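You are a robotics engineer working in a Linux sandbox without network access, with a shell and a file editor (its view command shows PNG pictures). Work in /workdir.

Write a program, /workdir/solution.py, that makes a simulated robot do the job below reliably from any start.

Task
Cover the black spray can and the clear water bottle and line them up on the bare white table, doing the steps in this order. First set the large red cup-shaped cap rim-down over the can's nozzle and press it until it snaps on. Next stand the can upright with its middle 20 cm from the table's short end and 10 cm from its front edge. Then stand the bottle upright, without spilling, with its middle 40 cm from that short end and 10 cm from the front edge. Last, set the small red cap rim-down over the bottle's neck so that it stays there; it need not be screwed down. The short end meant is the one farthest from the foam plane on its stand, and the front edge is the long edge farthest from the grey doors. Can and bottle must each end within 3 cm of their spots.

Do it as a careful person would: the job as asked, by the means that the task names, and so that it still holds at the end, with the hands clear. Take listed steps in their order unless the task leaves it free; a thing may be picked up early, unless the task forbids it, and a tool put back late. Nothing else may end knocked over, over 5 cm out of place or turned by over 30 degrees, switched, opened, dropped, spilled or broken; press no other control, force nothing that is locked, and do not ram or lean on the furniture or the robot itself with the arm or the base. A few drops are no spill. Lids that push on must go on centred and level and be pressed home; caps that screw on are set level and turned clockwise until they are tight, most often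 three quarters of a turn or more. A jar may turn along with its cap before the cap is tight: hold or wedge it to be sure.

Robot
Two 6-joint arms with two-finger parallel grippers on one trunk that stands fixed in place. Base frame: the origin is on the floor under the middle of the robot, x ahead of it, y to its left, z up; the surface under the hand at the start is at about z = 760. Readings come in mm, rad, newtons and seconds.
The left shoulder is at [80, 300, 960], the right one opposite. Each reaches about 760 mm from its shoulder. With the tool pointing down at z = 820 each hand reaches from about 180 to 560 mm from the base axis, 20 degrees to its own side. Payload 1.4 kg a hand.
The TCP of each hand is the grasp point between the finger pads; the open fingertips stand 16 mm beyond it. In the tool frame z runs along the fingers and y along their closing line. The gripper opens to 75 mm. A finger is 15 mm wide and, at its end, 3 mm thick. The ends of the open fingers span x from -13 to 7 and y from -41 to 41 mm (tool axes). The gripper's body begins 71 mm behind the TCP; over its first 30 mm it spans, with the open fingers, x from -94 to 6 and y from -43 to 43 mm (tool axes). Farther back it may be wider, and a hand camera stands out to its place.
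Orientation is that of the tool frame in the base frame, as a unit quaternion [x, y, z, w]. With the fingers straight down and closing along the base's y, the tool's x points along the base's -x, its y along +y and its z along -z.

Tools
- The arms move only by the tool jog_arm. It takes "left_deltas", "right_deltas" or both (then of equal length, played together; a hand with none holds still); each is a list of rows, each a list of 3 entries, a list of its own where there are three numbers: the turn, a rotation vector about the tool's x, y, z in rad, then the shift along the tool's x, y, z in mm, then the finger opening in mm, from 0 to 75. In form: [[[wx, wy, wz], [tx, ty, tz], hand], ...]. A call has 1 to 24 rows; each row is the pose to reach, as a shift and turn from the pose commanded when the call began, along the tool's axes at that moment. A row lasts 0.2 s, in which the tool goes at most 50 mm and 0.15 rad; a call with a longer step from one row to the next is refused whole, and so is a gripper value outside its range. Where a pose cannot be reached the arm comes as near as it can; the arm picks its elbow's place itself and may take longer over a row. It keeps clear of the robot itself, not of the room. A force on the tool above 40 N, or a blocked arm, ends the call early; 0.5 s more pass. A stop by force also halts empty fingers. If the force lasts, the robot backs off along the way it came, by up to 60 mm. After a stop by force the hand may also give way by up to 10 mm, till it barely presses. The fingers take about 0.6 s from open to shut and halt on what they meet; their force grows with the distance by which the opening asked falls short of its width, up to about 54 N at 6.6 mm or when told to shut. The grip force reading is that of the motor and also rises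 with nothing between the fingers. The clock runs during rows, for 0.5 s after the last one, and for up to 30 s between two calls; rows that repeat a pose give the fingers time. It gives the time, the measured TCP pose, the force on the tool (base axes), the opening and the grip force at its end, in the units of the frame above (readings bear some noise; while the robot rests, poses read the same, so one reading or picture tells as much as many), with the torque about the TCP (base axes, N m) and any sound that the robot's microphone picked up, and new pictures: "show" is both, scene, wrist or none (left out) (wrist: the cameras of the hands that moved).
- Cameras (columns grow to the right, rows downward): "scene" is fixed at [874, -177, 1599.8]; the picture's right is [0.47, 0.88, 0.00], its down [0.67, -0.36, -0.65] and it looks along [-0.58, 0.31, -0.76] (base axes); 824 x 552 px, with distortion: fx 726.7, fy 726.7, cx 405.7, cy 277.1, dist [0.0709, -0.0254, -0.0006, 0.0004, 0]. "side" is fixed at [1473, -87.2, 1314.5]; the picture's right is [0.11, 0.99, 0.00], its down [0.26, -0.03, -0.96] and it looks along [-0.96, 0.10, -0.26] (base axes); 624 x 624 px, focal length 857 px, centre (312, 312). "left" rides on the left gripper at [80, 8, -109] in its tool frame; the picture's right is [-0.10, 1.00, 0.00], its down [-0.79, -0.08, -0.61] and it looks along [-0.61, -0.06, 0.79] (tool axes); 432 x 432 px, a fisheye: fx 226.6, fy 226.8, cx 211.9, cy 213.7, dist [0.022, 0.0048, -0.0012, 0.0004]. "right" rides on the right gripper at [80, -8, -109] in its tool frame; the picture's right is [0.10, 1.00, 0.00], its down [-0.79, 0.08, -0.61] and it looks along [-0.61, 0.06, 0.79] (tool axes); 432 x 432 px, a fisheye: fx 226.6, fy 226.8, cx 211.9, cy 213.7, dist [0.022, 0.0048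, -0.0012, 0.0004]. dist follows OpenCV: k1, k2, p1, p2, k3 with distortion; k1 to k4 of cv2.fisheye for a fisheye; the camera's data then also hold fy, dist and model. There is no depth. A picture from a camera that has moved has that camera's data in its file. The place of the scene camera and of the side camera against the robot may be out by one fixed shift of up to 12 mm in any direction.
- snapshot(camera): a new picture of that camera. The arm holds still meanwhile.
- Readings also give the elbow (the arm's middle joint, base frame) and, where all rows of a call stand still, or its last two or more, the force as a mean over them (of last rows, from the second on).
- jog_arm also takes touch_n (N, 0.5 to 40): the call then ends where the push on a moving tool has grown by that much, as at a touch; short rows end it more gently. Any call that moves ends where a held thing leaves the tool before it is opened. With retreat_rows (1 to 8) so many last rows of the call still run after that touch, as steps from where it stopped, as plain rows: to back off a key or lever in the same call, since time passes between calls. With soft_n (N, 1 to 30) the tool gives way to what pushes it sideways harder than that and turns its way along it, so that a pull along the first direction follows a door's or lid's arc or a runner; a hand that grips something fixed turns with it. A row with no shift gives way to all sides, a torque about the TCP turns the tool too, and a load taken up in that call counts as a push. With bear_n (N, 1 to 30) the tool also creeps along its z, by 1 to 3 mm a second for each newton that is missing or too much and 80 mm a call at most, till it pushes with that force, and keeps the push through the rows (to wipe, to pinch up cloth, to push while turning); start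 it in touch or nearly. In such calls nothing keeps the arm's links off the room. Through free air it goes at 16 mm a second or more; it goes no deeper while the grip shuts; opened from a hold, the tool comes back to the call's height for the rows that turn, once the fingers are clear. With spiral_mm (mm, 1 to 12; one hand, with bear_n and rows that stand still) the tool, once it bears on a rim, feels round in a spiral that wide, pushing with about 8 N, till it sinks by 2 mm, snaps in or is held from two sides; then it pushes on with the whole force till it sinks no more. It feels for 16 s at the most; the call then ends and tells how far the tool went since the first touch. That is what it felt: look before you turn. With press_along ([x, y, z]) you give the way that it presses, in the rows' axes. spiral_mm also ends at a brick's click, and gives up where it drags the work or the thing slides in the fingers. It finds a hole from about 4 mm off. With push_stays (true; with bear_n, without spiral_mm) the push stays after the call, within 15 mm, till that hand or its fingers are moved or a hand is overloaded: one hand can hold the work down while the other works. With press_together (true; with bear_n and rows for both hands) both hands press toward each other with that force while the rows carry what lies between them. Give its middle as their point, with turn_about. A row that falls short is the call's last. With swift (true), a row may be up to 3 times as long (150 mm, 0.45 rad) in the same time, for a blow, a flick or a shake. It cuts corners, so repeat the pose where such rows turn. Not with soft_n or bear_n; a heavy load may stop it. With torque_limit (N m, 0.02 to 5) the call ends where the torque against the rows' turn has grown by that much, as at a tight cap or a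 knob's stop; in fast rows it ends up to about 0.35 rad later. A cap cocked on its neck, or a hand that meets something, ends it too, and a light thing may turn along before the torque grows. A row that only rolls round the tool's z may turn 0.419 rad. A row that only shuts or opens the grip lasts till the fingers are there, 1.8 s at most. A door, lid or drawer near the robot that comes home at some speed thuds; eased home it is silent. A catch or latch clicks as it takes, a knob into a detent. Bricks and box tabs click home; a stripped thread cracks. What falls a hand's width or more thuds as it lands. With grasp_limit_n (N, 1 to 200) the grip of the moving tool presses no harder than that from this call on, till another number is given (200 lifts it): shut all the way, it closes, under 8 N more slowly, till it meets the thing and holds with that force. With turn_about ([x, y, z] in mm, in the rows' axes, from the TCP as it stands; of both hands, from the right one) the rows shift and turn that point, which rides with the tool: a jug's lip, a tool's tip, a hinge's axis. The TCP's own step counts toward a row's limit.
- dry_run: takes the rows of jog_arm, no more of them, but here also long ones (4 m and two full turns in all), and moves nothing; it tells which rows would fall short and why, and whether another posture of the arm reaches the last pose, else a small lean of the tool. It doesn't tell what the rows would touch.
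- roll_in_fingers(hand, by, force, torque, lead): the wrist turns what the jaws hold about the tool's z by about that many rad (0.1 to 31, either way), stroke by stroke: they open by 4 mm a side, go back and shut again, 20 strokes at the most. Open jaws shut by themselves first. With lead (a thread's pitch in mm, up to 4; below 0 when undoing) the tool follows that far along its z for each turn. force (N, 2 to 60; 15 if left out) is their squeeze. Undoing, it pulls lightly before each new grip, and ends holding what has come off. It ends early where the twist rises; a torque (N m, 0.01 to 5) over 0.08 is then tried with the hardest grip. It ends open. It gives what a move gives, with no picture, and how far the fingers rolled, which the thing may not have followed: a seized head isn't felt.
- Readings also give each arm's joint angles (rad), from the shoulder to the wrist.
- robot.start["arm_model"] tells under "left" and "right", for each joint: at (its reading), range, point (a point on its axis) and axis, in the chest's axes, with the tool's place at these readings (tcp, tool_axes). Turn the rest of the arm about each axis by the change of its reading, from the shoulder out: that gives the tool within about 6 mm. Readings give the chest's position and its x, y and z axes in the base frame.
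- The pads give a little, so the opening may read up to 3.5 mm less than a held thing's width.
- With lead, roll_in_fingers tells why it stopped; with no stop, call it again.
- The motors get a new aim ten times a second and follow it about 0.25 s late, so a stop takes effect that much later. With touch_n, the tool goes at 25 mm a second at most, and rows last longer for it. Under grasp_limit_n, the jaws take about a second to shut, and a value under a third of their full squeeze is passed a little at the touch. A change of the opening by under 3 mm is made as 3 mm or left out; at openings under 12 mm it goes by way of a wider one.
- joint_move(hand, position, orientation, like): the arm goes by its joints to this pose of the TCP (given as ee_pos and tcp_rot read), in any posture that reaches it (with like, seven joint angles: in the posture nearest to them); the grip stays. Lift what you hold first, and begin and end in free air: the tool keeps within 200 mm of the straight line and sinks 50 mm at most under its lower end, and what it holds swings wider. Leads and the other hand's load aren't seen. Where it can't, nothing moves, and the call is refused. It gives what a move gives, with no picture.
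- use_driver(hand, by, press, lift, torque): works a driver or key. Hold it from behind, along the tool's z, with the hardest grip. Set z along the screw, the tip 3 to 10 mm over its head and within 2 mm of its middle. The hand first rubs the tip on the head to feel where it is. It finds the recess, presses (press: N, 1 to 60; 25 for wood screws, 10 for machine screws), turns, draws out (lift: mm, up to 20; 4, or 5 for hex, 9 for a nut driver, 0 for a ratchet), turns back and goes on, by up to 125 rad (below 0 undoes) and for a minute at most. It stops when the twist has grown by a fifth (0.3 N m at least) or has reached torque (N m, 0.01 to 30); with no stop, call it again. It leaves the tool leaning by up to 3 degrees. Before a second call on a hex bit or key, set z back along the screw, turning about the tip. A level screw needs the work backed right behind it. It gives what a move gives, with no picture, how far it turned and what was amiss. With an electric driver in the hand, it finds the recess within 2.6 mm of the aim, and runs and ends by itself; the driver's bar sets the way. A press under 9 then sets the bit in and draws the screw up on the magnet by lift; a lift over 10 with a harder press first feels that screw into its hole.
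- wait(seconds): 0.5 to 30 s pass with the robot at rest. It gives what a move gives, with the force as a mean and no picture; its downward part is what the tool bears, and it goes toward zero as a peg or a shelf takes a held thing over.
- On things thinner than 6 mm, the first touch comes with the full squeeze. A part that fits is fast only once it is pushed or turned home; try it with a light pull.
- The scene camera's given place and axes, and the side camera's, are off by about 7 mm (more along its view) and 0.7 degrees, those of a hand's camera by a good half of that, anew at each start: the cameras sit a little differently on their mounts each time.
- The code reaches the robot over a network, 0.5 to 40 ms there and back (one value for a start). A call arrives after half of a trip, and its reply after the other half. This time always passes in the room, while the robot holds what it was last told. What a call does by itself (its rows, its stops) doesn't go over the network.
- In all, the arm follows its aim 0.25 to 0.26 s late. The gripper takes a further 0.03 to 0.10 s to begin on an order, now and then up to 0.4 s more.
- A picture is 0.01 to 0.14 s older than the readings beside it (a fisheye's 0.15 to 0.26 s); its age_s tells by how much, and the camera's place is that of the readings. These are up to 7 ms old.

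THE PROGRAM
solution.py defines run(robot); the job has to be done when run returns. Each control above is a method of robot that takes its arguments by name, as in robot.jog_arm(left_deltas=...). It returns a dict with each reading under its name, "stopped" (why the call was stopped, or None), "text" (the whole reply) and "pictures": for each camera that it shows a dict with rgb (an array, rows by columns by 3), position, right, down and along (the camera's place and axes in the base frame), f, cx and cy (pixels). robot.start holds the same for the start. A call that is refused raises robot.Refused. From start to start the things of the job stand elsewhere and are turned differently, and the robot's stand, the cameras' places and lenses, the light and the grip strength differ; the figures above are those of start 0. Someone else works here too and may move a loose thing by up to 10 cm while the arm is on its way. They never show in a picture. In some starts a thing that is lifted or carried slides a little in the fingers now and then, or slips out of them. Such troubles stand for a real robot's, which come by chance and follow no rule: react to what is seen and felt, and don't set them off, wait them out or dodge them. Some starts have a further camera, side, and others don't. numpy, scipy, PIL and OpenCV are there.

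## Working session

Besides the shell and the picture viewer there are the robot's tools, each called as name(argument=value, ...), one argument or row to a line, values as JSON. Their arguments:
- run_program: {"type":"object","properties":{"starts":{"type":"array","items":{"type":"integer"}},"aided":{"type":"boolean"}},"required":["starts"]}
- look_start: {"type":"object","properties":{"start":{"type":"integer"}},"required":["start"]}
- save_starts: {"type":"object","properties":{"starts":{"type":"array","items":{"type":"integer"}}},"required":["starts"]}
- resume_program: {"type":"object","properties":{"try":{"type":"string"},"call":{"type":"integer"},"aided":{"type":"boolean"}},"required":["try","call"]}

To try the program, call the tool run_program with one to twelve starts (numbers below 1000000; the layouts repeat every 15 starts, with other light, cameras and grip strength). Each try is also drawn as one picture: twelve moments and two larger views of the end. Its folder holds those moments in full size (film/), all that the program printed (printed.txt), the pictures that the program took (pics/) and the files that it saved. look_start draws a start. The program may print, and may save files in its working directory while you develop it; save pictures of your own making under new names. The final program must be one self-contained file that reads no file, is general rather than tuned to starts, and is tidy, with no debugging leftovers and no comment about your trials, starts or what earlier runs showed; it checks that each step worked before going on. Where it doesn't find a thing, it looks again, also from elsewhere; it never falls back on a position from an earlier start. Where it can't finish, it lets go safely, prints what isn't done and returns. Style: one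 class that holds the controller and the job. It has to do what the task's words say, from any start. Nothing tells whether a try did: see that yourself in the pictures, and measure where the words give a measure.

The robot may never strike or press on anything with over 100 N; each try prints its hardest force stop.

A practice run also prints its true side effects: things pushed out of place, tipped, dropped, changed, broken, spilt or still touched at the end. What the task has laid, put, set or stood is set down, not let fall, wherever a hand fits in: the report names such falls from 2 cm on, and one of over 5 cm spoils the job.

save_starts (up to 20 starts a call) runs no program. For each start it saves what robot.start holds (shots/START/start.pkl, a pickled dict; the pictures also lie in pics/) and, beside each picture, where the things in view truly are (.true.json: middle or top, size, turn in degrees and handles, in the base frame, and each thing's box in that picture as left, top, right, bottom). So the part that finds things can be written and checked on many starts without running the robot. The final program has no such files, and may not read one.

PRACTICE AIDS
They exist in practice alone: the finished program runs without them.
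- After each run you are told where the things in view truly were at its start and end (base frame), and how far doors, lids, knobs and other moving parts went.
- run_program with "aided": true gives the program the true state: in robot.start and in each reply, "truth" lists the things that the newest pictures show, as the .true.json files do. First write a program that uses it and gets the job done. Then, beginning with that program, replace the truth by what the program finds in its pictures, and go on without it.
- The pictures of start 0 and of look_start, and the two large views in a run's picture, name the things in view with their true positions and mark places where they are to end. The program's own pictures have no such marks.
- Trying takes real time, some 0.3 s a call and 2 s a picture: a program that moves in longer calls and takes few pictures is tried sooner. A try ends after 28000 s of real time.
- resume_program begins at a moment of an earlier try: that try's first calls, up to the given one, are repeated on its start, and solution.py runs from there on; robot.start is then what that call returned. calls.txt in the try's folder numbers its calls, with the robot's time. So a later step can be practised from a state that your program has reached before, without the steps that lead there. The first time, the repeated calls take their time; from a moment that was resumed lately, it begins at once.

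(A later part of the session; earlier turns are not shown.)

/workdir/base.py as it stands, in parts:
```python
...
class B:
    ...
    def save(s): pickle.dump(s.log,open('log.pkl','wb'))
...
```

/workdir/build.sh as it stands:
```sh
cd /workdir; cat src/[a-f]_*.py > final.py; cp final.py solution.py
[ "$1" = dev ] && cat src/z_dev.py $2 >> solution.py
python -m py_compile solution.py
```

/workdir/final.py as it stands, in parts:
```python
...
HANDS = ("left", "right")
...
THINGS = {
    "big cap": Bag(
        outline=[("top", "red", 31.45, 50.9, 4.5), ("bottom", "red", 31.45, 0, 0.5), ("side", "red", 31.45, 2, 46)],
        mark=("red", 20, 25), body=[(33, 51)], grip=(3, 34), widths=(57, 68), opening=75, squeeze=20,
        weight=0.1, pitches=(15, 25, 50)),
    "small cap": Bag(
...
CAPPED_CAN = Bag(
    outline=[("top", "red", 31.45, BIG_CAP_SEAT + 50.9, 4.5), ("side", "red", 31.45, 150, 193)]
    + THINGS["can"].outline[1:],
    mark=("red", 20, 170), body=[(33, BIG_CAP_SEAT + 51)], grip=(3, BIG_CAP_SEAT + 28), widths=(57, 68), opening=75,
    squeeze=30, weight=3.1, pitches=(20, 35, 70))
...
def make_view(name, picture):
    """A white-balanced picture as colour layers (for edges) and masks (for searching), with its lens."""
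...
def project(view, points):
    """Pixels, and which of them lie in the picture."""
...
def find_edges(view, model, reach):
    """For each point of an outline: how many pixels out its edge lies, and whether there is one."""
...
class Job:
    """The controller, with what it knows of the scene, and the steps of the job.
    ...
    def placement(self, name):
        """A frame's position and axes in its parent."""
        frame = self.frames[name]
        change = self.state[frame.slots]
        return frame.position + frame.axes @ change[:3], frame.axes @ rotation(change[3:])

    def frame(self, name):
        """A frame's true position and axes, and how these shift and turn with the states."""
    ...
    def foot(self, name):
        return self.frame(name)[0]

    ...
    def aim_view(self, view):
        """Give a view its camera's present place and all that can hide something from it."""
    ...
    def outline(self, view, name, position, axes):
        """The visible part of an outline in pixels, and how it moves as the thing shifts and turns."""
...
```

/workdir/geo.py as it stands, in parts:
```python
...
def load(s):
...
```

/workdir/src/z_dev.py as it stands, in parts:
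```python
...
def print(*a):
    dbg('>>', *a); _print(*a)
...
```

```bash
cd /workdir && cat src/f_job.py src/z_dev.py; cat t_plan.py; rm -f cal.pkl.bak; df -h /workdir | tail -1
```

```text
    # ----------------------------------------------------------------------------------- handling

    def check_grip(self, hand):
        arm = self.arms[hand]
        if arm.held and not self.things[arm.held].widths[0] <= arm.width <= self.things[arm.held].widths[1]:
            raise RuntimeError(f"the {arm.held} is not between the fingers")

    def watch(self, name, *cameras):
        """Look with these cameras, and with all of them if these do not show the thing."""
        self.look(*cameras)
        if name not in self.seen:
            self.look()
        if name not in self.seen:
            raise RuntimeError(f"the {name} is not to be seen")

    def pick(self, plan):
        name, hand, thing = plan.name, plan.hand, self.things[plan.name]
        pose = plan.pick.copy()
        self.travel(hand, backed_off(pose, APPROACH), thing.opening)
        for distance in (APPROACH / 2, 0, 0):
            self.watch(name, hand)
            pose[:2] = plan.pick[:2] + (self.foot(name) - plan.start)[:2]
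            way = np.linspace(self.arms[hand].pose, backed_off(pose, distance), 4)
            if length(pose - plan.pick) > 15 or self.gaps(hand, way, thing.opening, self.layout(), None, (name,)).min() < 2:
                raise RuntimeError(f"the {name} or its neighbour has moved")
            self.settle(hand, backed_off(self.arms[hand].pose * [0, 0, 0, 0, 0, 0] + pose, distance), 1.5, 70)
        self.set_fingers(hand, 0, grasp_limit_n=thing.squeeze)
        self.arms[hand].held = name
        self.set_place(name, hand, *self.frame(name)[:2], pose_sigma((2.5, 2.5, 1.5), 1))
        self.check_grip(hand)

    def upright_pose(self, hand, foot, heading):
        """The pose in which the held thing stands upright with its foot here, or as nearly so as can be reached."""
        arm = self.arms[hand]
        place, axes = self.placement(arm.held)
        x, y, z = TOOL_DOWN @ axes[:, 2]
        upright = np.array([np.arcsin(y), np.arctan2(x, z)])
        for share in (1, 0.6, 0.3, 0):
            pose = np.r_[foot, heading, arm.pose[4:] + share * (upright - arm.pose[4:])]
            pose[:3] -= tool_axes(pose) @ place
            if self.reaches(hand, pose, arm.load, 0.02):
                break
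        return pose

    def hold_at(self, hand, foot, heading, tolerance, speed=60):
        """Bring the held thing upright to a place."""
        heavy = self.things[self.arms[hand].held].weight > 1
        miss = self.settle(hand, self.upright_pose(hand, foot, heading), tolerance, speed, heavy)
        self.check_grip(hand)
        return miss

    def release(self, hand, height):
        """Let go of a thing that rests at this height, and draw back."""
        arm = self.arms[hand]
        name, foot = arm.held, self.foot(arm.held)
        self.set_fingers(hand, self.things[name].opening)
        arm.held = None
        self.set_place(name, None, np.r_[foot[:2], height], np.eye(3),
                       pose_sigma((4, 4, 0.3), 0.05) if height == TABLE_Z else pose_sigma(3, 2))
        self.glide(hand, backed_off(arm.pose, APPROACH), speed=80)

    def put_down(self, hand, foot, heading):
        name = self.arms[hand].held
        self.hold_at(hand, foot + 10 * UP, heading, 3)
        self.look(hand)
        self.hold_at(hand, foot + 4 * UP, heading, 2)
        self.glide(hand, self.upright_pose(hand, foot - 1.5 * UP, heading), 0.0, 50)
        if self.foot(name)[2] > TABLE_Z + 2.5:
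            self.settle(hand, self.arms[hand].pose, 2.5, 50)
        self.release(hand, TABLE_Z)

    def move_thing(self, plan):
        """Carry a thing upright and low over the table to the plan's goal, and stand it there."""
        name, hand, thing, arm = plan.name, plan.hand, self.things[plan.name], self.arms[plan.hand]
        self.pick(plan)
        foot, heading = np.r_[self.foot(name)[:2], TABLE_Z + LIFT], plan.pick[3]
        self.glide(hand, raised(arm.pose, LIFT), thing.weight, 60)
        self.hold_at(hand, foot, heading, 4)
        if thing is CAPPED_CAN and self.felt_load(hand) < thing.weight / 3:
            self.uncap_can(hand)
        for _ in range(12):
            self.look(hand, "scene")
            if length((foot - plan.goal)[:2]) < 3:
                break
            start, goal = plan.pick.copy(), raised(plan.put, LIFT)
            start[:3], start[3] = foot + thing.grip[1] * UP, heading
            start = backed_off(start, thing.grip[0])
            route = self.route(hand, start, goal, arm.width, self.layout(), name, name in SPOTS)
            if route is None:
                raise RuntimeError(f"no free way for the {name}")
            via = start + (route[0] - start) / np.ceil(pose_distance(route[0], start) / 150)
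            foot, heading = backed_off(via, -thing.grip[0])[:3] - thing.grip[1] * UP, via[3]
            self.hold_at(hand, foot, heading, 6, 90)
        if not self.is_vacant(name, plan.goal, 5):
            raise RuntimeError(f"the place for the {name} is taken")
        self.put_down(hand, plan.goal, heading)
        self.watch(name, hand)

    def make_way(self, planner, names):
        """Move one of these things to a spare place from which the planner finds a way."""
        layout = self.layout()
        for name in names:
            for place in self.spare_places(name)[:16]:
                move = planner({**layout, name: place}) and self.plan_move(name, layout, place)
                if move:
                    return self.move_thing(move)
        raise RuntimeError("no way to reach the " + names[0])

    # ----------------------------------------------------------------------------------- the steps

    def bring_over(self, plan, support, height):
        """Take a cap and hold it over the thing that it goes on, its rim at this height."""
        hand = plan.hand
        self.pick(plan)
        self.glide(hand, raised(self.arms[hand].pose, LIFT), speed=60)
        self.watch(plan.name, hand, "scene")
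        self.follow(plan, support, height + 10)

    def follow(self, plan, support, height):
        hand = plan.hand
        for _ in range(3):
            foot = self.foot(support)
            if length((foot - plan.goal)[:2]) > 15:
                raise RuntimeError(f"the {support} has moved")
            self.travel(hand, self.upright_pose(hand, foot + height * UP, plan.put[3]))
            self.watch(support, hand)
            if length(self.foot(support) - foot) < 8:
                return

    def cap_can(self):
        plan = self.plan_big_cap(self.layout())
        if plan is None:
            return self.make_way(self.plan_big_cap, ["can", "big cap", "bottle", "small cap"])
        hand, heading, arm = plan.hand, plan.put[3], self.arms[plan.hand]
        self.bring_over(plan, "can", CAN_TOP + 12)
        for height, tolerance in ((CAN_TOP + 5, 2), (BIG_CAP_SEAT + 18, 1.5), (BIG_CAP_SEAT + 6, 1)):
            foot = self.foot("can")
            self.hold_at(hand, foot + height * UP, heading, tolerance)
            self.watch("can", hand)
            if length(self.foot("can") - foot) > 8:
                raise RuntimeError("the can has moved")
        self.hold_at(hand, self.foot("can") + (BIG_CAP_SEAT + 4) * UP, heading, 1)
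        pose, heard = self.upright_pose(hand, self.foot("can") + BIG_CAP_SEAT * UP, heading), ""
        for force in (3, 7, 11, 14, 17, 20, 24):
            heard = self.glide(hand, pose, -force, 60)
            if "snap" in heard or length((self.foot(hand) - pose[:3])[:2]) > 7:
                break
        self.glide(hand, pose, 0.0, 80)
        if "snap" not in heard:
            raise RuntimeError("the big cap did not snap on")
        self.release(hand, TABLE_Z + BIG_CAP_SEAT)
        self.things["can"] = CAPPED_CAN
        del self.things["big cap"]
        self.loosen("can", self.slack("can"))

    def uncap_can(self, hand):
        """The big cap has come off the can in the hand: treat them as two things again."""
        position, axes, _ = self.frame("can")
        self.things.update({name: THINGS[name] for name in ("can", "big cap")})
        self.set_place("big cap", hand, position + BIG_CAP_SEAT * axes[:, 2], axes, pose_sigma(3, 2))
        self.set_place("can", None, np.r_[position[:2], TABLE_Z], np.eye(3), pose_sigma((4, 4, 0.3), 0.05))
        self.arms[hand].held = "big cap"
        raise RuntimeError("the big cap was not fast on the can")

    def stand(self, name):
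        goal = self.on_table(*SPOTS[name])

        def planner(layout):
            needs_cap = name == "bottle" and layout["small cap"][2] < TABLE_Z + 30
            return (not needs_cap or self.plan_small_cap({**layout, name: goal})) and self.plan_move(name, layout, goal)

        plan = planner(self.layout())
        if plan:
            self.move_thing(plan)
        else:
            self.make_way(planner, ["small cap", name, "bottle" if name == "can" else "can"])

    def place_observer(self, hand, target, first_eye):
        """Put this hand's camera where it sees the target from another side than the first eye does."""
        options = np.array(list(product(range(-120, 121, 10), (190, 240, 300), (50, 100), (45, 55, 65), (-25, 0, 25))))
        azimuth, distance, above = options[:, 0] * DEG, options[:, 1], options[:, 2]
        ways = np.stack([np.cos(azimuth), np.sin(azimuth), 0 * azimuth], 1)
        poses = np.c_[target - distance[:, None] * ways + above[:, None] * UP, azimuth + options[:, 4] * DEG, 0 * azimuth, options[:, 3] * DEG]
        poses[:, :3] -= tool_axes(poses) @ self.placement(hand + " camera")[0]
        swing = poses[:, 3] - self.bearing(hand, poses[:, :3])
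        cost = (3 * (ways @ unit((target - first_eye) * [1, 1, 0])) ** 2 + distance / 150 + swing ** 2 + (options[:, 4] / 50) ** 2
                - np.minimum(np.arctan2(above, distance) / DEG + options[:, 3] - 52, 22) / 10)
        usable = self.reaches(hand, poses, 0.0, 0.1)
        poses, cost = poses[usable], cost[usable]
        poses = poses[np.argsort(cost)[:400]]
        poses = poses[self.gaps(hand, poses, 75, self.layout()) > 35]
        if len(poses):
            self.travel(hand, poses[0], 75)

    def neck_offset(self, hand):
        """The turns of shoulder, wrist pitch and wrist yaw that bring the small cap's rim onto the bottle's mouth,
        and by how much the rim misses the mouth if the shoulder alone lowers it."""
        bottle, bottle_axes, _ = self.frame("bottle")
        rim, _, jacobian = self.frame("small cap")
        per_joint = jacobian[:3, self.arms[hand].offsets[[1, 3, 4]]]
        offset = bottle + BOTTLE_TOP * bottle_axes[:, 2] - rim
        return np.linalg.solve(per_joint, offset), length(offset - per_joint[:, 0] * offset[2] / per_joint[2, 0]), -offset[2]

    def nudge(self, hand, turns):
        """Change the commands of single joints; the others stay where friction holds them."""
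        arm = self.arms[hand]
        command = arm.aim + arm.trim + turns
        self.send(hand, command[None])
        arm.aim, arm.trim, arm.pose = arm.q, command - arm.q, as_pose(*self.frame(hand)[:2])
        self.check_grip(hand)

    def centre_over_neck(self, hand):
        arm = self.arms[hand]
        self.nudge(hand, np.zeros(6))
        for _ in range(16):
            turns, miss, _ = self.neck_offset(hand)
            if miss < 0.45:
                break
            change = np.zeros(6)
            for joint, turn in zip((3, 4), turns[1:]):
                if abs(turn) > 0.0014:
                    lead = arm.trim[joint] * np.sign(turn)
                    change[joint] = np.sign(turn) * max(abs(turn) + 0.003 - lead, 0.0015)
            self.nudge(hand, change)

    def lower_by_shoulder(self, hand, height):
        """Lower the small cap's rim towards this height over the bottle's mouth."""
        arm = self.arms[hand]
        for _ in range(5):
            drop = self.neck_offset(hand)[2] - height
            if drop < 0.8 or arm.trim[1] > 0.02:
                break
            self.nudge(hand, np.eye(6)[1] * max(drop / 1000 / -levers(arm, arm.q)[1] + 0.006 - arm.trim[1], 0.003))

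    def cap_bottle(self):
        plan = self.plan_small_cap(self.layout())
        if plan is None:
            return self.make_way(self.plan_small_cap, ["small cap"])
        hand, heading, arm = plan.hand, plan.put[3], self.arms[plan.hand]
        self.bring_over(plan, "bottle", BOTTLE_TOP + 12)
        self.place_observer(other_hand(hand), self.foot("bottle") + BOTTLE_TOP * UP, self.foot(hand + " camera"))
        self.watch("bottle", *self.cameras)
        for _ in range(6):
            if length((self.foot("bottle") - plan.goal)[:2]) > 15:
                raise RuntimeError("the bottle has moved")
            self.hold_at(hand, self.foot("bottle") + (BOTTLE_TOP + 9) * UP, heading, 2)
            self.nudge(hand, np.zeros(6))
            self.lower_by_shoulder(hand, 4)
            for _ in range(4):
                self.centre_over_neck(hand)
                self.watch("small cap", *HANDS)
                if self.neck_offset(hand)[1] < 0.6:
                    break
            self.lower_by_shoulder(hand, -5)
            self.loosen("bottle", pose_sigma(0.1, 0.3))
            self.watch("small cap", *HANDS)
            if self.neck_offset(hand)[2] < -2:
                break
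        else:
            raise RuntimeError("the small cap does not go over the neck")
        seat = self.foot("bottle") + SMALL_CAP_SEAT * UP
        self.hold_at(hand, seat + 3 * UP, heading, 1.5, 30)
        self.glide(hand, self.upright_pose(hand, seat, heading), -1.5, 30)
        self.glide(hand, arm.pose, 0.0, 30)
        self.release(hand, seat[2])
        self.set_place("bottle", None, np.r_[seat[:2], TABLE_Z], np.eye(3), pose_sigma((3, 3, 0.3), 0.05))
        self.watch("small cap", *HANDS)

    # -------------------------------------------------------------------------------- the whole job

    def bottle_is_capped(self):
        cap, axes, _ = self.frame("small cap")
        return length(cap - self.foot("bottle") - SMALL_CAP_SEAT * UP) < 6 and axes[2, 2] > np.cos(8 * DEG)

    def open_steps(self):
        """The steps that are still to be done, in their order."""
        def stands(name):
            return length(self.foot(name) - self.on_table(*SPOTS[name])) < 18

        steps = [("press the big cap onto the can", "big cap" not in self.things, self.cap_can),
                 ("stand the can on its spot", stands("can"), lambda: self.stand("can")),
                 ("stand the bottle on its spot", stands("bottle"), lambda: self.stand("bottle")),
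                 ("set the small cap on the bottle", self.bottle_is_capped(), self.cap_bottle)]
        return [(text, action) for text, done, action in steps if not done]

    def survey(self):
        """Look at the table, from other poses too, until everything has been seen. Returns what has not."""
        wanted = set(self.things) | (set(EDGES) - self.located)
        for viewpoint in [None, *product(((10, 25), (45, 45), (30, -10)), HANDS)]:
            if viewpoint:
                (pitch, inward), hand = viewpoint
                self.travel(hand, self.rest_pose(hand, pitch, inward))
                self.look(hand, "scene", survey=bool(wanted & set(EDGES)))
                self.park(hand)
            else:
                self.look()
            wanted -= self.seen
            if not wanted:
                break
        return wanted

    def clear_hands(self):
        """Set down what a hand still holds, and bring both hands to rest."""
        for hand, arm in self.arms.items():
            if arm.held and self.things[arm.held].widths[0] <= arm.width <= self.things[arm.held].widths[1]:
                name, foot = arm.held, self.foot(arm.held)
                if foot[2] > TABLE_Z + 30:
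                    self.glide(hand, raised(arm.pose, 45), 0.0, 60)
                    self.park(other_hand(hand))
                    layout = self.layout()
                    for foot in self.spare_places(name):
                        poses, costs = self.rate_holds(hand, name, foot, layout, 0.0, 30)
                        row = np.abs(poses[:, 0, 5] - arm.pose[5]).argmin()
                        if costs[row].min() < 8:
                            self.travel(hand, raised(poses[row, costs[row].argmin()], 30))
                            break
                self.put_down(hand, np.r_[foot[:2], TABLE_Z], arm.pose[3])
            elif arm.held:
                self.glide(hand, as_pose(*self.frame(hand)[:2]), 0.0)
                self.release(hand, TABLE_Z)
        for hand in HANDS:
            self.park(hand)

    def run(self):
        self.study(self.robot.start["pictures"], survey=True)
        for hand in HANDS:
            self.take_charge(hand)
        steps = []
        for _ in range(16):
            try:
                self.clear_hands()
                unseen = self.survey()
                if unseen:
                    print("Not found:", ", ".join(sorted(unseen)))
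                    break
                steps = self.open_steps()
                if not steps:
                    print("Done.")
                    return
                steps[0][1]()
            except (RuntimeError, self.robot.Refused) as trouble:
                print("Starting this step again:", trouble)
        print("Not done:", "; ".join(text for text, _ in steps))


def run(robot):
    Job(robot).run()


import pickle, time, traceback
np.set_printoptions(precision=1, suppress=True, linewidth=200)
class Spy:
    def __init__(s, robot):
        s.r = robot; s.start = robot.start; s.Refused = robot.Refused; s.n = 0; s.log = [('start', {}, robot.start)]; s.T = {}; s.t = 0; s.note(robot.start); s.npic=0
    def note(s, r):
        s.t = r.get('t', s.t)
        for t in r.get('truth') or []:
            n = {'spray can': 'can', 'water bottle': 'bottle'}.get(t['name'], t['name'])
            if n == 'lid': n = 'big cap' if t['size'][0] > 50 else 'small cap'
            s.T[n] = dict(t, n=s.n)
    def __getattr__(s, name):
        def call(**k):
            s.n += 1; r = getattr(s.r, name)(**k); s.log.append((name, k, r)); s.note(r); s.npic+=len(r.get('pictures') or {})
            if r.get('heard') or r.get('stopped'): dbg('HEARD/STOP', r.get('heard'), r.get('stopped'))
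            return r
        return call
LOG = []; SPY = []; SNAPS = []
def dbg(*a):
    LOG.append(f'{SPY[0].n:3d} {SPY[0].t:5.0f} ' + ' '.join(f'{x:.2f}' if isinstance(x, float) else str(x) for x in a))
def wrap(name, after=None, before=None):
    f = getattr(Job, name)
    def g(self, *a, **k):
        if before: before(self, *a, **k)
        r = f(self, *a, **k)
        if after: after(self, r, *a, **k)
        return r
    setattr(Job, name, g)
def P(p): return np.r_[p[:3], p[3:] / DEG].round()
def studied(j, r, pictures, survey=False):
    o = []
    for n in j.things:
        if n not in j.located: o.append(n + ' NONE'); continue
        p, R, _ = j.frame(n); T = SPY[0].T.get(n); s = n[:3] + ('' if n in j.seen else '?')
        if j.frames[n].parent or p[2] > 770: s += f'<z{p[2]-760:.1f} t{np.degrees(np.arccos(min(R[2,2],1))):.1f}>'
        if T and T['n'] > SPY[0].n - 5:
            e = p + R[:, 2] * (THINGS[n].body[-1][1] / 2) - T['centre']
            if length(e) > 1.8 or j.frames[n].parent: s += str(e)
            if T['tilt']: s += f"T{T['tilt']}"
        o.append(s)
    dbg('  look', '+'.join(p[:2] for p in pictures), *o)
    SNAPS.append((SPY[0].n, list(pictures), pickle.dumps({k: v for k, v in vars(j).items() if k not in ('robot', 'views')})))
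wrap('study', studied)
wrap('pick', lambda j, r, p: dbg('picked w', j.arms[p.hand].width, 'miss', j.foot(p.hand) - j.arms[p.hand].pose[:3]),
     lambda j, p: dbg('PICK', p.name, p.hand, P(p.pick), '->', P(p.put), 'cost', float(p.cost)))
wrap('settle', lambda j, r, h, p, tol, *a, **k: dbg('  settle', P(p), 'miss', float(r), 'load', j.arms[h].load) if r > tol or j.arms[h].load else None)
wrap('release', None, lambda j, h, z: dbg('RELEASE', j.arms[h].held, j.foot(j.arms[h].held), 'felt', float(j.felt_load(h))))
wrap('find', lambda j, r, n, v: dbg('  find', n, r, j.foot(n)))
wrap('make_way', None, lambda j, p, n: dbg('MAKE WAY', n))
wrap('place_observer', lambda j, r, h, *a: dbg('observer', P(j.arms[h].pose)))
wrap('centre_over_neck', lambda j, r, h: dbg('  centred', *map(float, j.neck_offset(h)[1:])))
wrap('lower_by_shoulder', lambda j, r, h, z: dbg('  lowered', z, *map(float, j.neck_offset(h)[1:])), lambda j, h, z: dbg('  lowering', z, *map(float, j.neck_offset(h)[1:])))
wrap('glide', lambda j, r, h, p, load=None, speed=0: dbg('  press', j.arms[h].load, 'off', j.foot(h) - p[:3]) if j.arms[h].load < -.5 else None)
_print = print
def print(*a):
    dbg('>>', *a); _print(*a)
def run(robot):
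    spy = Spy(robot); SPY.append(spy); t = time.process_time()
    try: (globals().get('experiment') or Job.run)(Job(spy))
    except Exception: print(traceback.format_exc()[-900:])
    dbg('cpu', time.process_time() - t, 'pics', spy.npic)
    open('log.txt', 'w').write('\n'.join(LOG) + '\n'); pickle.dump((spy.log, SNAPS), open('log.pkl', 'wb'))
import sys,time,pickle
exec(open('/workdir/final.py').read())
from geo import load
np.set_printoptions(precision=0,suppress=True,linewidth=190)
def P(p): return np.r_[p[:3],p[[3,5]]/DEG].round().astype(int)
def show(p): print('   ',p.name,p.hand,P(p.pick),P(p.put),round(p.cost,1))
for s in map(int,sys.argv[1:]) if sys.argv[1:] else range(15):
    d,th=load(s); j=Job(Bag(start=d)); j.study(d['pictures'],True); t=time.time()
    for h,a in j.arms.items():
        r=j.route(h,a.pose,j.rest_pose(h),75,j.layout())
        if r is None or len(r)>1: print('   park',h,None if r is None else [P(x) for x in r])
        a.pose=j.rest_pose(h)
    def put(n,p): j.set_place(n,None,p,np.eye(3),np.zeros(6))
    def mv(p): show(p); put(p.name,p.goal)
    j.move_thing=mv
    def bo(p,sup,h):
        mv(p); 
        if sup=='can': j.things['can']=CAPPED_CAN; del j.things['big cap']
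        else:
            j.arms[p.hand].pose=raised(p.put,25); o=other_hand(p.hand); j.travel=lambda h,g,o: print('    obs',P(g),j.route(h,j.arms[h].pose,g,75,j.layout()) is not None)
            j.place_observer(o,p.goal+15*UP,p.put[:3]+tool_axes(p.put)@[80,0,-109])
        raise KeyError
    j.bring_over=bo
    print(s)
    for i in range(9):
        st=j.open_steps()
        if not st: break
        try: st[0][1]()
        except KeyError: pass
        except RuntimeError as e: print('    FAIL',e); break
    print(f'    {time.time()-t:.1f}s')
/dev/vda        252G  3.7G   78G   5% /
```

```bash
cd /workdir && rm -f cal.pkl fing.pkl && sh build.sh dev && echo ok
```

```text
ok
```

run_program(
  starts=[0],
  aided=true,
)

```text
start 0: the program ran to its end; ended at 2565 s after 2596 calls; force stops 0; side effects: water bottle/cap is still touched; picture: runs/013_start0/film.png
truly, at the start (base frame, mm): spray can middle [506.0, 103.0, 849.0], turned 165.0 degrees; work table top [825.0, -513.0, 760.0], turned -90.0 degrees; water bottle middle [610.0, 18.0, 881.0], turned 0.0 degrees; lid middle [420.0, -61.0, 771.0], turned -90.0 degrees; lid middle [460.0, 329.0, 786.0], turned -90.0 degrees; glue spreader middle [560.0, -71.0, 762.0], turned -94.0 degrees; tablet leg middle [636.0, -489.0, 806.0], turned to -0.1 degrees (shut -45.0, open 0.0); tablet middle [636.0, -528.0, 826.0], turned 0.0 degrees
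truly, at the end (base frame, mm): spray can middle [360.0, 202.0, 849.0], turned 170.0 degrees; work table top [825.0, -513.0, 760.0], turned -90.0 degrees; water bottle middle [359.0, 2.0, 881.0], turned -19.0 degrees; lid middle [360.0, 3.0, 1016.0], turned -128.0 degrees; lid middle [360.0, 202.0, 933.0], turned -114.0 degrees; glue spreader middle [560.0, -71.0, 762.0], turned -94.0 degrees
truly, parts that move: tablet leg turns from -45 (shut) to 0 (open) degrees: -0.1 at the start, -0.1 to -0.1 on the way, -0.1 at the end; tablet wake button slides from 0 (shut) to 2 (open) mm: -0 at the start, -0 to -0 on the way, -0 at the end
Starting this step again: the small cap does not go over the neck
Starting this step again: the small cap does not go over the neck
Starting this step again: the small cap does not go over the neck
Starting this step again: the small cap does not go over the neck
Starting this step again: the small cap does not go over the neck
Starting this step again: the small cap does not go over the neck
Starting this step again: the small cap does not go over the neck
Starting this step again: the small cap does not go over the neck
Starting this step again: the small cap does not go over the neck
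Starting this step again: the small cap does not go over the neck
Starting this step again: the small cap does not go over the neck
Starting this step again: the small cap does not go over the neck
Starting this step again: the small cap does not go over the neck
Not done: set the small cap on the bottle
```

```bash
cd /workdir && head -230 runs/013_start0/log.txt | cut -c1-200; tail -2 runs/013_start0/log.txt
```

```text
  0     0   find big cap True [460.3 327.1 760.1]
  0     0   find small cap True [418.8 -61.8 760. ]
  0     0   find can True [502.5 102.4 759.9]
  0     0   find bottle True [607.8  17.6 760.1]
  0     0   find front edge True [259.2 -80.  760. ]
  0     0   find short end True [670.  399.2 760. ]
  0     0   look sc+ri+le+si big sma can[-2.  -0.5  0.5] bot[-2.  -0.4  0.6]
  8    11   look sc+si+le+ri big sma can bot
  8    11 PICK big cap left [458. 328. 797.   4.   0.  25.] -> [504. 103. 944. -24.   0.  25.] cost 2.13
 10    15   look le big sma? can bot
 12    17   look le big sma? can bot
 15    20   look le big sma? can bot[-1.4 -0.8  0.8]
 17    24 picked w 59.80 miss [2.2 1.4 0.1]
 20    25   look le+sc big<z9.8 t3.3>[-1.4  1.4 -0.7]T1 sma can bot[-1.5 -1.   0.8]
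 23    33   look le big<z193.1 t4.4>[-0.5 -0.3 -2.5]T5 sma can bot[-1.7 -1.2  0.8]
 25    36   look le big<z188.9 t7.0>[-3.2  0.6  1.3]T7 sma can bot[-1.6 -1.2  0.8]
 29    40   look le big<z164.6 t0.1>[-3.1  1.2  1.1] sma can bot[-1.4 -1.   0.8]
 37    49   settle [508. 102. 950. -24.   0.  25.] miss 1.59 load 0.00
 38    49   look le big<z155.0 t0.1>[-2.9  1.   1.5] sma can bot?[-1.4 -1.   0.8]
 40    52   press -3.00 off [0.2 0.5 3.2]
 41    53   press -7.00 off [-0.3  1.2  3.5]
 42    55 HEARD/STOP snap None
 42    55   press -11.00 off [-0.7  0.3  3.1]
 43    57 RELEASE big cap [503.9 103.9 908.6] felt 0.33
 50    64   look sc+si+le+ri sma can bot[-1.4 -0.8  0.8]
 50    64 PICK can left [504. 103. 938. -24.   0.  35.] -> [358. 200. 937. -19.   0.  35.] cost 1.04
 52    68   find bottle False [608.5  17.3 760.3]
 52    68   look le sma can bot?[-1.5 -0.8  0.8]
 55    71   look le sma can bot[-1.6 -0.9  0.7]
 64    81   look le sma can bot[-1.6 -0.8  0.6]
 66    84 picked w 64.70 miss [ 0.8 -0.4 -1.4]
 69    88   settle [504. 102. 950. -24.   0.  35.] miss 1.84 load 4.57
 71    88   look le+sc sma can<z14.7 t2.6>[0.  0.  2.1]T1 bot[-1.6 -0.8  0.6]
 72    91   settle [428. 154. 948. -21.  -1.  36.] miss 1.04 load 4.57
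 74    91   look le+sc sma can<z16.3 t1.3>[ 0.8 -2.2  3.8]T2 bot[-1.5 -0.8  0.6]
 75    94   settle [355. 202. 947. -19.  -0.  36.] miss 3.78 load 4.57
 77    94   look le+sc sma can<z16.5 t0.8>[ 1.1 -2.6  4. ]T1 bot[-1.5 -0.7  0.6]
 78    96   settle [355. 203. 942. -19.  -0.  36.] miss 2.47 load 4.57
 79    96   look le sma can<z9.4 t1.9>[-1.9  0.6  1.9]T1 bot[-1.5 -0.7  0.6]
 80    97   settle [361. 199. 939. -19.  -0.  34.] miss 1.42 load 4.57
 81    99 RELEASE can [358.8 200.4 762. ] felt 0.79
 84   103   look le sma can[-1.6 -0.5  0.7] bot
 89   105   look sc+si+le+ri sma can[-1.5 -0.8  0.7] bot
 89   105 PICK bottle left [609.  17. 995. -27.   0.  55.] -> [359.  -1. 995. -45.   0.  55.] cost 2.83
 91   110   look le sma? can?[-1.5 -0.8  0.7] bot
 94   113   look le sma? can?[-1.5 -0.8  0.7] bot
 97   116   look le sma? can?[-1.5 -0.8  0.7] bot
 99   119 picked w 28.20 miss [-0.4  0.1 -0. ]
101   123   settle [ 608.   17. 1009.  -27.    0.   55.] miss 2.39 load 7.00
103   123   look le+sc sma can?[-1.5 -0.8  0.7] bot<z16.1 t0.7>[-2.7  1.4  0.6]T1
104   127   settle [ 484.   49. 1008.  -32.   -0.   56.] miss 1.60 load 7.00
106   127   look le+sc sma can bot<z13.1 t0.9>[-1.2 -0.5  0.6]T1
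107   130   settle [ 404.   48. 1008.  -37.    0.   55.] miss 4.85 load 7.00
109   130   look le+sc sma can bot<z16.5 t1.0>[-1.6 -0.1 -1.1]T1
110   132   settle [ 360.   -1. 1008.  -45.    0.   55.] miss 3.15 load 7.00
112   132   look le+sc sma can[-1.5 -0.8  0.7] bot<z15.9 t0.8>[-1.  -0.1  0.4]T1
114   135   settle [ 360.   -2. 1004.  -45.    0.   55.] miss 1.23 load 6.83
115   135   look le sma? can?[-1.5 -0.8  0.7] bot?<z11.1 t0.3>[-0.8 -0.1 -0.4]T1
117   137   settle [360.  -2. 998. -45.   0.  55.] miss 1.83 load 6.98
118   140 RELEASE bottle [359.3  -0.7 760.4] felt 0.11
121   144   look le sma? can? bot
126   147   look sc+si+le+ri sma can bot
126   147 PICK small cap right [418. -67. 780.  79.   0.  45.] -> [ 354.   -4. 1008.   45.    0.   45.] cost 3.87
128   152   look ri sma can? bot
134   158   look ri sma can? bot
143   168   look ri sma can? bot[-0.9  1.8 -0.7]T1
145   172 picked w 34.00 miss [-2.4  2.5 -2.5]
148   173   look ri+sc sma<z9.7 t1.2>[-1.2 -2.9  0.7]T1 can[-1.3 -1.1  0.7] bot
152   181   look ri sma<z263.0 t0.7>[-5.1 -6.4  2. ]T2 can[-1.4 -1.1  0.7] bot
153   184 observer [ 323.  123. 1108.  -25.   -0.   55.]
157   184   look sc+si+le+ri sma<z262.8 t1.2>[-4.3 -5.4  1.8]T2 can bot
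165   194   lowering 4 1.03 7.24
169   198   lowered 4 1.64 4.80
185   216   centred 0.30 1.94
187   216   look le+ri sma<z244.9 t1.4>[-4.3 -4.8  1.9]T1 can bot
191   221   centred 0.36 2.00
193   221   look le+ri sma<z244.9 t1.3>[-3.9 -4.8  1.9]T1 can[-0.8 -2.6  0.7] bot
206   236   centred 0.34 2.34
208   236   look le+ri sma<z245.0 t1.7>[-4.6 -5.4  2. ]T1 can bot
208   236   lowering -5 0.18 2.25
209   237   lowered -5 0.18 1.94
211   237   look le+ri sma<z244.8 t1.8>[-4.6 -4.4  1.8]T1 can bot
216   243   lowering 4 0.07 8.00
217   244   lowered 4 0.42 4.65
218   245   centred 0.23 4.54
220   245   look le+ri sma<z246.6 t0.7>[-3.7 -4.6  1.6] can bot
223   249   centred 0.45 3.51
225   249   look le+ri sma<z246.5 t1.3>[-4.9 -4.8  1.5] can bot
231   256   centred 0.20 3.72
233   256   look le+ri sma<z246.1 t1.2>[-3.9 -4.1  1.1] can bot
236   260   centred 0.38 2.71
238   260   look le+ri sma<z245.5 t1.3>[-4.  -4.5  1.5]T1 can bot
238   260   lowering -5 0.70 2.90
239   261   lowered -5 1.28 1.79
241   261   look le+ri sma<z244.5 t1.3>[-5.  -5.   1.5]T1 can bot
245   266   lowering 4 1.33 7.60
248   269   lowered 4 1.08 2.74
253   274   centred 0.31 2.13
255   274   look le+ri sma<z244.7 t1.4>[-4.2 -4.3  1.7] can bot
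255   274   lowering -5 0.36 2.02
256   276   lowered -5 0.77 1.42
258   276   look le+ri sma<z244.4 t1.1>[-3.9 -4.2  1.4] can bot
262   281   lowering 4 0.62 8.63
265   284   lowered 4 1.61 3.35
271   291   centred 0.30 2.22
273   291   look le+ri sma<z244.7 t1.3>[-4.7 -5.1  1.7] can bot
275   293   centred 0.41 2.08
277   293   look le+ri sma<z244.2 t0.5>[-3.5 -4.2  1.2] can bot
294   312   centred 0.64 1.77
296   312   look le+ri sma<z244.5 t1.3>[-4.2 -4.   1.5]T1 can bot
299   316   centred 0.29 1.95
301   316   look le+ri sma<z244.6 t1.7>[-4.6 -4.8  1.6]T1 can bot
301   316   lowering -5 0.60 2.05
302   318   lowered -5 1.12 1.85
304   318   look le+ri sma<z244.7 t2.0>[-4.7 -5.7  1.7]T1 can bot
308   322   lowering 4 0.77 8.62
313   328   lowered 4 1.43 2.43
320   336   centred 0.11 2.23
322   336   look le+ri sma<z240.0 t8.5>[ 0.9  0.5 -3.1] can bot
339   355   centred 4.21 -2.66
341   355   look le+ri sma<z244.5 t1.1>[-4.7 -4.9  1.5]T1 can bot
344   359   centred 0.19 2.64
346   359   look le+ri sma<z244.7 t0.8>[-3.9 -4.   1.7]T1 can bot
363   378   centred 1.00 1.98
365   378   look le+ri sma<z244.5 t0.7>[-4.4 -4.3  1.5] can bot
365   378   lowering -5 1.00 2.11
366   379   lowered -5 0.95 2.00
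368   379   look le+ri sma<z244.4 t1.1>[-5.1 -4.5  1.4] can bot
373   385   lowering 4 0.69 8.59
376   389   lowered 4 1.93 7.79
387   401   centred 0.39 4.73
389   401   look le+ri sma<z246.8 t0.4>[-4.5 -4.9  1.8]T1 can bot
389   401   lowering -5 0.44 4.43
390   402   lowered -5 0.70 2.70
392   402   look le+ri sma<z245.1 t0.9>[-4.1 -4.2  1.1] can bot
392   402 >> Starting this step again: the small cap does not go over the neck
399   417   look ri sma<z6.2 t6.5>[-4.6  0.4  0.1]T7 can? bot
411   431 RELEASE small cap [ 441.7 -201.   759.9] felt -0.71
418   438   look sc+si+le+ri sma can[-1.5 -1.1  0.5] bot
418   438 PICK small cap right [ 441. -202.  781.   14.    0.   30.] -> [ 355.   -1. 1009.   45.    0.   30.] cost 0.45
420   442   look ri sma can?[-1.5 -1.   0.5] bot
426   448   look ri sma can?[-1.5 -1.   0.5] bot
429   451   look ri sma[-1.7 -0.7  0.1] can?[-1.5 -1.   0.5] bot?
431   455 picked w 34.00 miss [1.3 0.4 0.8]
434   456   look ri+sc sma<z9.7 t0.6>[-1.5 -0.4 -0.3]T1 can[-1.6 -1.1  0.5] bot
437   464   look ri sma<z271.2 t4.4>[-3.5 -3.3  2.2]T5 can[-1.6 -1.1  0.5] bot
438   467 observer [ 283.   80. 1081.  -50.   -0.   65.]
442   467   look sc+si+le+ri sma<z270.7 t4.3>[-3.4 -2.9  1.7]T5 can[-1.5 -1.1  0.5] bot
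449   476   lowering 4 1.81 10.51
449   476   lowered 4 1.81 10.51
454   482   centred 0.38 9.37
456   482   look le+ri sma<z252.6 t1.0>[-3.9 -3.9  2.6]T1 can[-1.4 -1.1  0.5] bot
458   484   centred 0.36 9.91
460   484   look le+ri sma<z252.4 t1.1>[-4.4 -4.   2.4]T1 can[-1.4 -1.2  0.6] bot
463   488   centred 0.22 10.03
465   488   look le+ri sma<z252.3 t1.0>[-4.4 -3.   2.3]T1 can[-1.3 -1.2  0.6] bot
465   488   lowering -5 0.57 9.74
466   489   lowered -5 1.62 2.03
468   489   look le+ri sma<z244.8 t1.9>[-3.7 -3.7  1.8]T2 can[-1.4 -1.2  0.6] bot
472   494   lowering 4 0.60 8.83
476   499   lowered 4 2.08 7.11
480   503   centred 0.41 4.85
482   503   look le+ri sma<z247.6 t1.4>[-3.9 -3.9  1.6]T2 can[-1.5 -1.3  0.6] bot
486   508   centred 0.44 5.09
488   508   look le+ri sma<z245.5 t0.5>[-2.1 -0.8  0.5]T1 can[-1.5 -1.3  0.5] bot
495   516   centred 0.21 0.47
497   516   look le+ri sma<z244.6 t1.4>[-3.6 -2.9  1.6]T2 can[-1.4 -1.4  0.5] bot
514   535   centred 0.13 2.64
516   535   look le+ri sma<z245.4 t1.3>[-4.3 -3.   1.4]T2 can[-1.5 -1.4  0.5] bot
516   535   lowering -5 0.68 2.83
517   536   lowered -5 0.73 2.43
519   536   look le+ri sma<z245.0 t1.1>[-3.7 -3.5  2. ]T1 can[-1.4 -1.5  0.5] bot
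522   540   lowering 4 1.18 7.21
526   545   lowered 4 1.98 6.81
534   554   centred 0.30 5.88
536   554   look le+ri sma<z248.6 t0.5>[-3.7 -4.1  1.6]T1 can[-1.4 -1.5  0.5] bot
536   554   lowering -5 0.49 6.15
537   555   lowered -5 0.90 2.10
539   555   look le+ri sma<z244.8 t1.1>[-3.9 -2.6  1.8]T1 can[-1.4 -1.5  0.5] bot
544   561   lowering 4 1.34 8.73
546   563   lowered 4 1.12 7.82
549   566   centred 0.39 6.99
551   566   look le+ri sma<z249.5 t1.3>[-3.7 -3.8  2.5]T1 can[-1.3 -1.6  0.5] bot
551   566   lowering -5 0.57 7.01
552   568   lowered -5 0.42 3.26
554   568   look le+ri sma<z245.7 t1.1>[-3.3 -3.8  1.7]T1 can[-1.3 -1.6  0.5] bot
562   577   lowering 4 1.25 10.76
563   578   lowered 4 0.90 10.35
570   586   centred 0.39 10.03
572   586   look le+ri sma<z252.3 t0.7>[-3.3 -2.9  2.3]T1 can[-1.5 -1.6  0.5] bot
577   592   centred 0.42 8.65
579   592   look le+ri sma<z251.3 t1.3>[-4.3 -3.5  1.3]T1 can[-1.4 -1.6  0.5] bot
582   595   centred 0.01 8.84
584   595   look le+ri sma<z251.3 t0.6>[-3.1 -3.4  1.3]T1 can[-1.4 -1.7  0.5] bot
587   599   centred 0.20 8.62
589   599   look le+ri sma<z251.1 t0.7>[-4.  -3.3  2.1]T1 can[-1.4 -1.8  0.5] bot
589   599   lowering -5 0.58 8.66
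590   600   lowered -5 0.74 1.97
592   600   look le+ri sma<z244.6 t1.8>[-3.6 -3.6  1.6]T2 can[-1.4 -1.8  0.5] bot
596   605   lowering 4 1.39 9.63
598   607   lowered 4 1.11 8.51
600   610   centred 0.30 7.99
602   610   look le+ri sma<z250.1 t4.2>[-3.7 -3.3  2.1]T4 can[-1.3 -1.8  0.5] bot
606   614   centred 0.25 7.79
608   614   look le+ri sma<z250.3 t4.7>[-4.8 -3.8  2.3]T4 can[-1.3 -1.9  0.5] bot
612   619   centred 0.41 8.03
614   619   look le+ri sma<z250.4 t4.5>[-3.8 -3.3  1.4]T4 can[-1.2 -1.9  0.5] bot
614   619   lowering -5 0.30 7.97
615   620   lowered -5 1.87 2.12
617   620   look le+ri sma<z244.4 t4.5>[-4.2 -3.4  1.4]T5 can[-1.2 -1.9  0.5] bot
617   620 >> Starting this step again: the small cap does not go over the neck
626   638   look ri sma<z10.7 t0.6>[-4.   0.2  0.7]T1 can?[-1.2 -1.9  0.5] bot?
630   643 RELEASE small cap [ 441. -201.  762.] felt 0.15
637   649   look sc+si+le+ri sma[-2.1 -0.1  0. ] can[-1.6 -1.2  0.5] bot
637   649 PICK small cap right [ 440. -203.  781.   14.    0.   30.] -> [ 355.   -1. 1009.   45.    0.   30.] cost 0.45
639   653   look ri sma[-2.1 -0.   0.1] can?[-1.6 -1.1  0.5] bot
642   656   look ri sma[-2.2  0.1  0.1] can?[-1.6 -1.1  0.5] bot
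645   659   look ri sma[-2.3  0.1  0.1] can?[-1.6 -1.1  0.5] bot?
647   663 picked w 33.80 miss [0.9 0.8 0.5]
650   664   look ri+sc sma<z10.0 t1.7>[-1.5 -0.2  0. ]T1 can[-1.6 -1.1  0.5] bot
653   672   look ri sma<z268.8 t3.7>[-4.1 -3.   1.8]T4 can[-1.7 -1.2  0.5] bot
654   676 observer [ 283.   80. 1081.  -50.   -0.   65.]
658   676   look sc+si+le+ri sma<z268.5 t3.0>[-3.9 -2.7  1.5]T4 can[-1.7 -1.1  0.5] bot
663   682   lowering 4 1.51 11.41
664   683   lowered 4 2.30 9.90
668   688   centred 0.33 8.76
670   688   look le+ri sma<z251.5 t0.6>[-3.9 -3.7  1.5]T1 can[-1.6 -1.2  0.5] bot
684   704   centred 0.25 7.43
686   704   look le+ri sma<z249.6 t1.1>[-3.8 -3.6  1.6]T2 can[-1.7 -1.2  0.5] bot
688   706   centred 0.35 6.99
2596  2565 >> Not done: set the small cap on the bottle
2596  2565 cpu 125.49 pics 709
```

View /workdir/runs/013_start0/film.png

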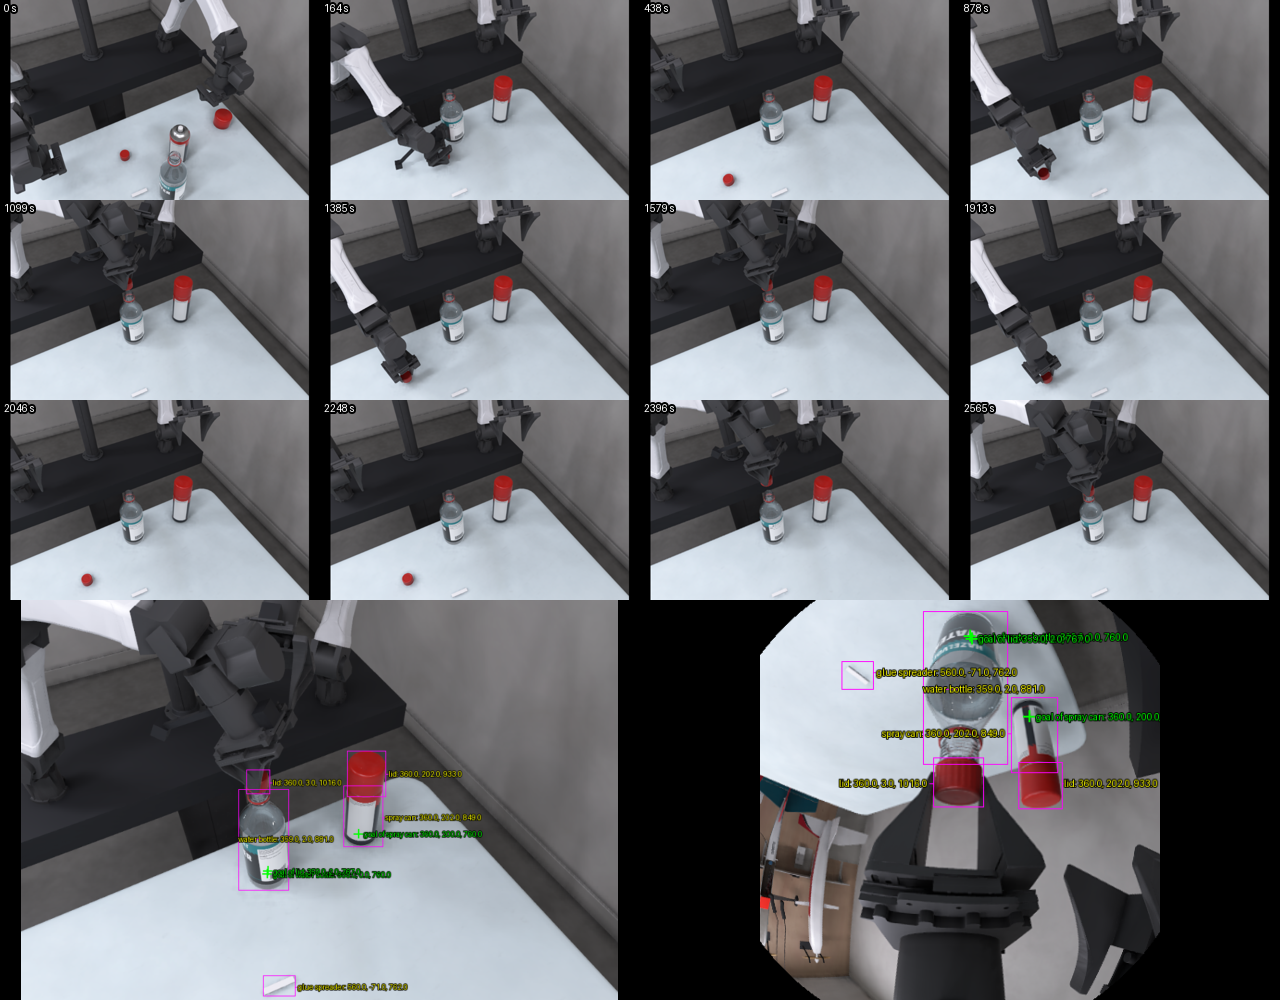

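```bash
cd /workdir && ls -la runs/013_start0/ | head; cat sheet.py; cat > rp.py <<'EOF'
# replay helper
import sys,pickle,time
exec(open('/workdir/final.py').read())
from sheet import grid,lab
np.set_printoptions(precision=2,suppress=True,linewidth=190)
import __main__
def loadrun(d):
    return pickle.load(open(f'/workdir/runs/{d}/log.pkl','rb'))
def truth(calls,n):
    T={}
    for name,k,r in calls[:n+1]:
        for t in r.get('truth') or []:
            m={'spray can':'can','water bottle':'bottle'}.get(t['name'],t['name'])
            if m=='lid': m='big cap' if t['size'][0]>50 else 'small cap'
            T[m]=t
    return T
def restore(calls,snaps,n):
    s=[s for s in snaps if s[0]<=n][-1]; j=Job.__new__(Job); vars(j).update(pickle.loads(s[2])); j.robot=None
    if j.things['can'].grip[1]>150: j.things['can']=CAPPED_CAN
    for k in j.things:
        if j.things[k] is not CAPPED_CAN: j.things[k]=THINGS[k]
    pics={}
    for name,k,r in calls[max(0,s[0]-len(s[1])+1):s[0]+1]: pics.update(r.get('pictures') or {})
    j.views=[make_view(k,p) for k,p in pics.items()]
    for v in j.views: j.aim_view(v); v.rgb=pics[v.name]['rgb']
    return j,s[0]
def overlay(j,v,names,centre,half=50,z=6,edges=True):
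    c=project(v,centre[None])[0][0].round().astype(int); x0,y0=c-half
    im=cv2.warpAffine(v.rgb,np.array([[z,0,(-x0+.5)*z-.5],[0,z,(-y0+.5)*z-.5]],float),(2*half*z,2*half*z),flags=cv2.INTER_CUBIC)
    for n in names:
        m=j.outline(v,n,*j.frame(n)[:2])
        if m is None: continue
        off,f=find_edges(v,m,3)
        for p,o,ff,nn in zip(m.pixels,off,f,m.normals):
            cv2.circle(im,tuple(((p-[x0,y0]+.5)*z).astype(int)),2,(0,255,0) if ff else (255,255,0),-1)
            if ff and edges: cv2.circle(im,tuple(((p+o*nn-[x0,y0]+.5)*z).astype(int)),1,(0,255,255),-1)
    return im
EOF
cat > t1.py <<'EOF'
exec(open('rp.py').read())
calls,snaps=loadrun('013_start0')
print(len(calls))
pickle.dump((calls[:640],[s for s in snaps if s[0]<640]),open('runs/013_start0/log.pkl','wb'))
ims=[]
for n in (157,187,442,456):
    j,n=restore(calls,snaps,n); T=truth(calls,n); print(n,T['small cap']['centre'],T['bottle']['centre'],j.foot('small cap'),j.foot('bottle'), j.placement('small cap')[0])
    for v in j.views:
        if v.name in HANDS: ims.append(overlay(j,v,['small cap','bottle'],j.foot('small cap'),50,4))
from PIL import Image
Image.fromarray(np.vstack([np.hstack(ims[0::2]),np.hstack(ims[1::2])])).save('v/a.png')
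EOF
python t1.py
```

```text
total 492264
drwxr-xr-x  4 agent agent      4096 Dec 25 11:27 .
drwxr-xr-x 24 agent agent      4096 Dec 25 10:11 ..
-rw-r--r--  1 agent agent     55642 Jan  1  1970 calls.txt
drwxr-xr-x  2 agent agent      4096 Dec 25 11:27 film
-rw-r--r--  1 agent agent   1133963 Jan  1  1970 film.png
-rw-r--r--  1 agent agent 502676844 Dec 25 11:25 log.pkl
-rw-r--r--  1 agent agent     50843 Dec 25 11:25 log.txt
drwxr-xr-x  2 agent agent     53248 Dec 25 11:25 pics
-rw-r--r--  1 agent agent       900 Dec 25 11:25 printed.txt
import sys,pickle,numpy as np,cv2
from PIL import Image
def pics(run,cams=('left','right')):
    L=pickle.load(open(f'{run}/log.pkl','rb')); o=[]
    for i,(n,t,r) in enumerate(L):
        for c,p in (r.get('pictures') or {}).items():
            if c in cams: o.append((i,t,c,p,r))
    return o
def grid(ims,cols,out,size=None):
    if size: ims=[cv2.resize(i,size,interpolation=cv2.INTER_AREA if size[0]<i.shape[1] else cv2.INTER_CUBIC) for i in ims]
    h=max(i.shape[0] for i in ims); w=max(i.shape[1] for i in ims)
    W=np.zeros((h*((len(ims)+cols-1)//cols),w*cols,3),np.uint8)
    for k,i in enumerate(ims): W[k//cols*h:k//cols*h+i.shape[0],k%cols*w:k%cols*w+i.shape[1]]=i
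    Image.fromarray(W).save(out)
def lab(im,t):
    im=np.ascontiguousarray(im).copy(); cv2.putText(im,str(t),(3,14),0,.5,(255,255,0),1); return im
2597
157 [362.0, 5.0, 1032.0] [359.0, 2.0, 881.0] [ 357.9    -0.29 1022.84] [358.3    1.54 759.72] [12.68 -0.16 16.33]
187 [362.0, 7.0, 1014.0] [359.0, 2.0, 881.0] [ 357.52    1.97 1004.94] [358.34   1.53 759.73] [12.85 -0.15 16.12]
442 [358.0, 1.0, 1040.0] [359.0, 2.0, 881.0] [ 354.04   -2.53 1030.74] [357.92   1.51 759.59] [11.08  0.06 18.28]
456 [359.0, 5.0, 1021.0] [359.0, 2.0, 881.0] [ 355.03    0.97 1012.57] [357.92   1.52 759.57] [11.44  0.02 17.85]
```

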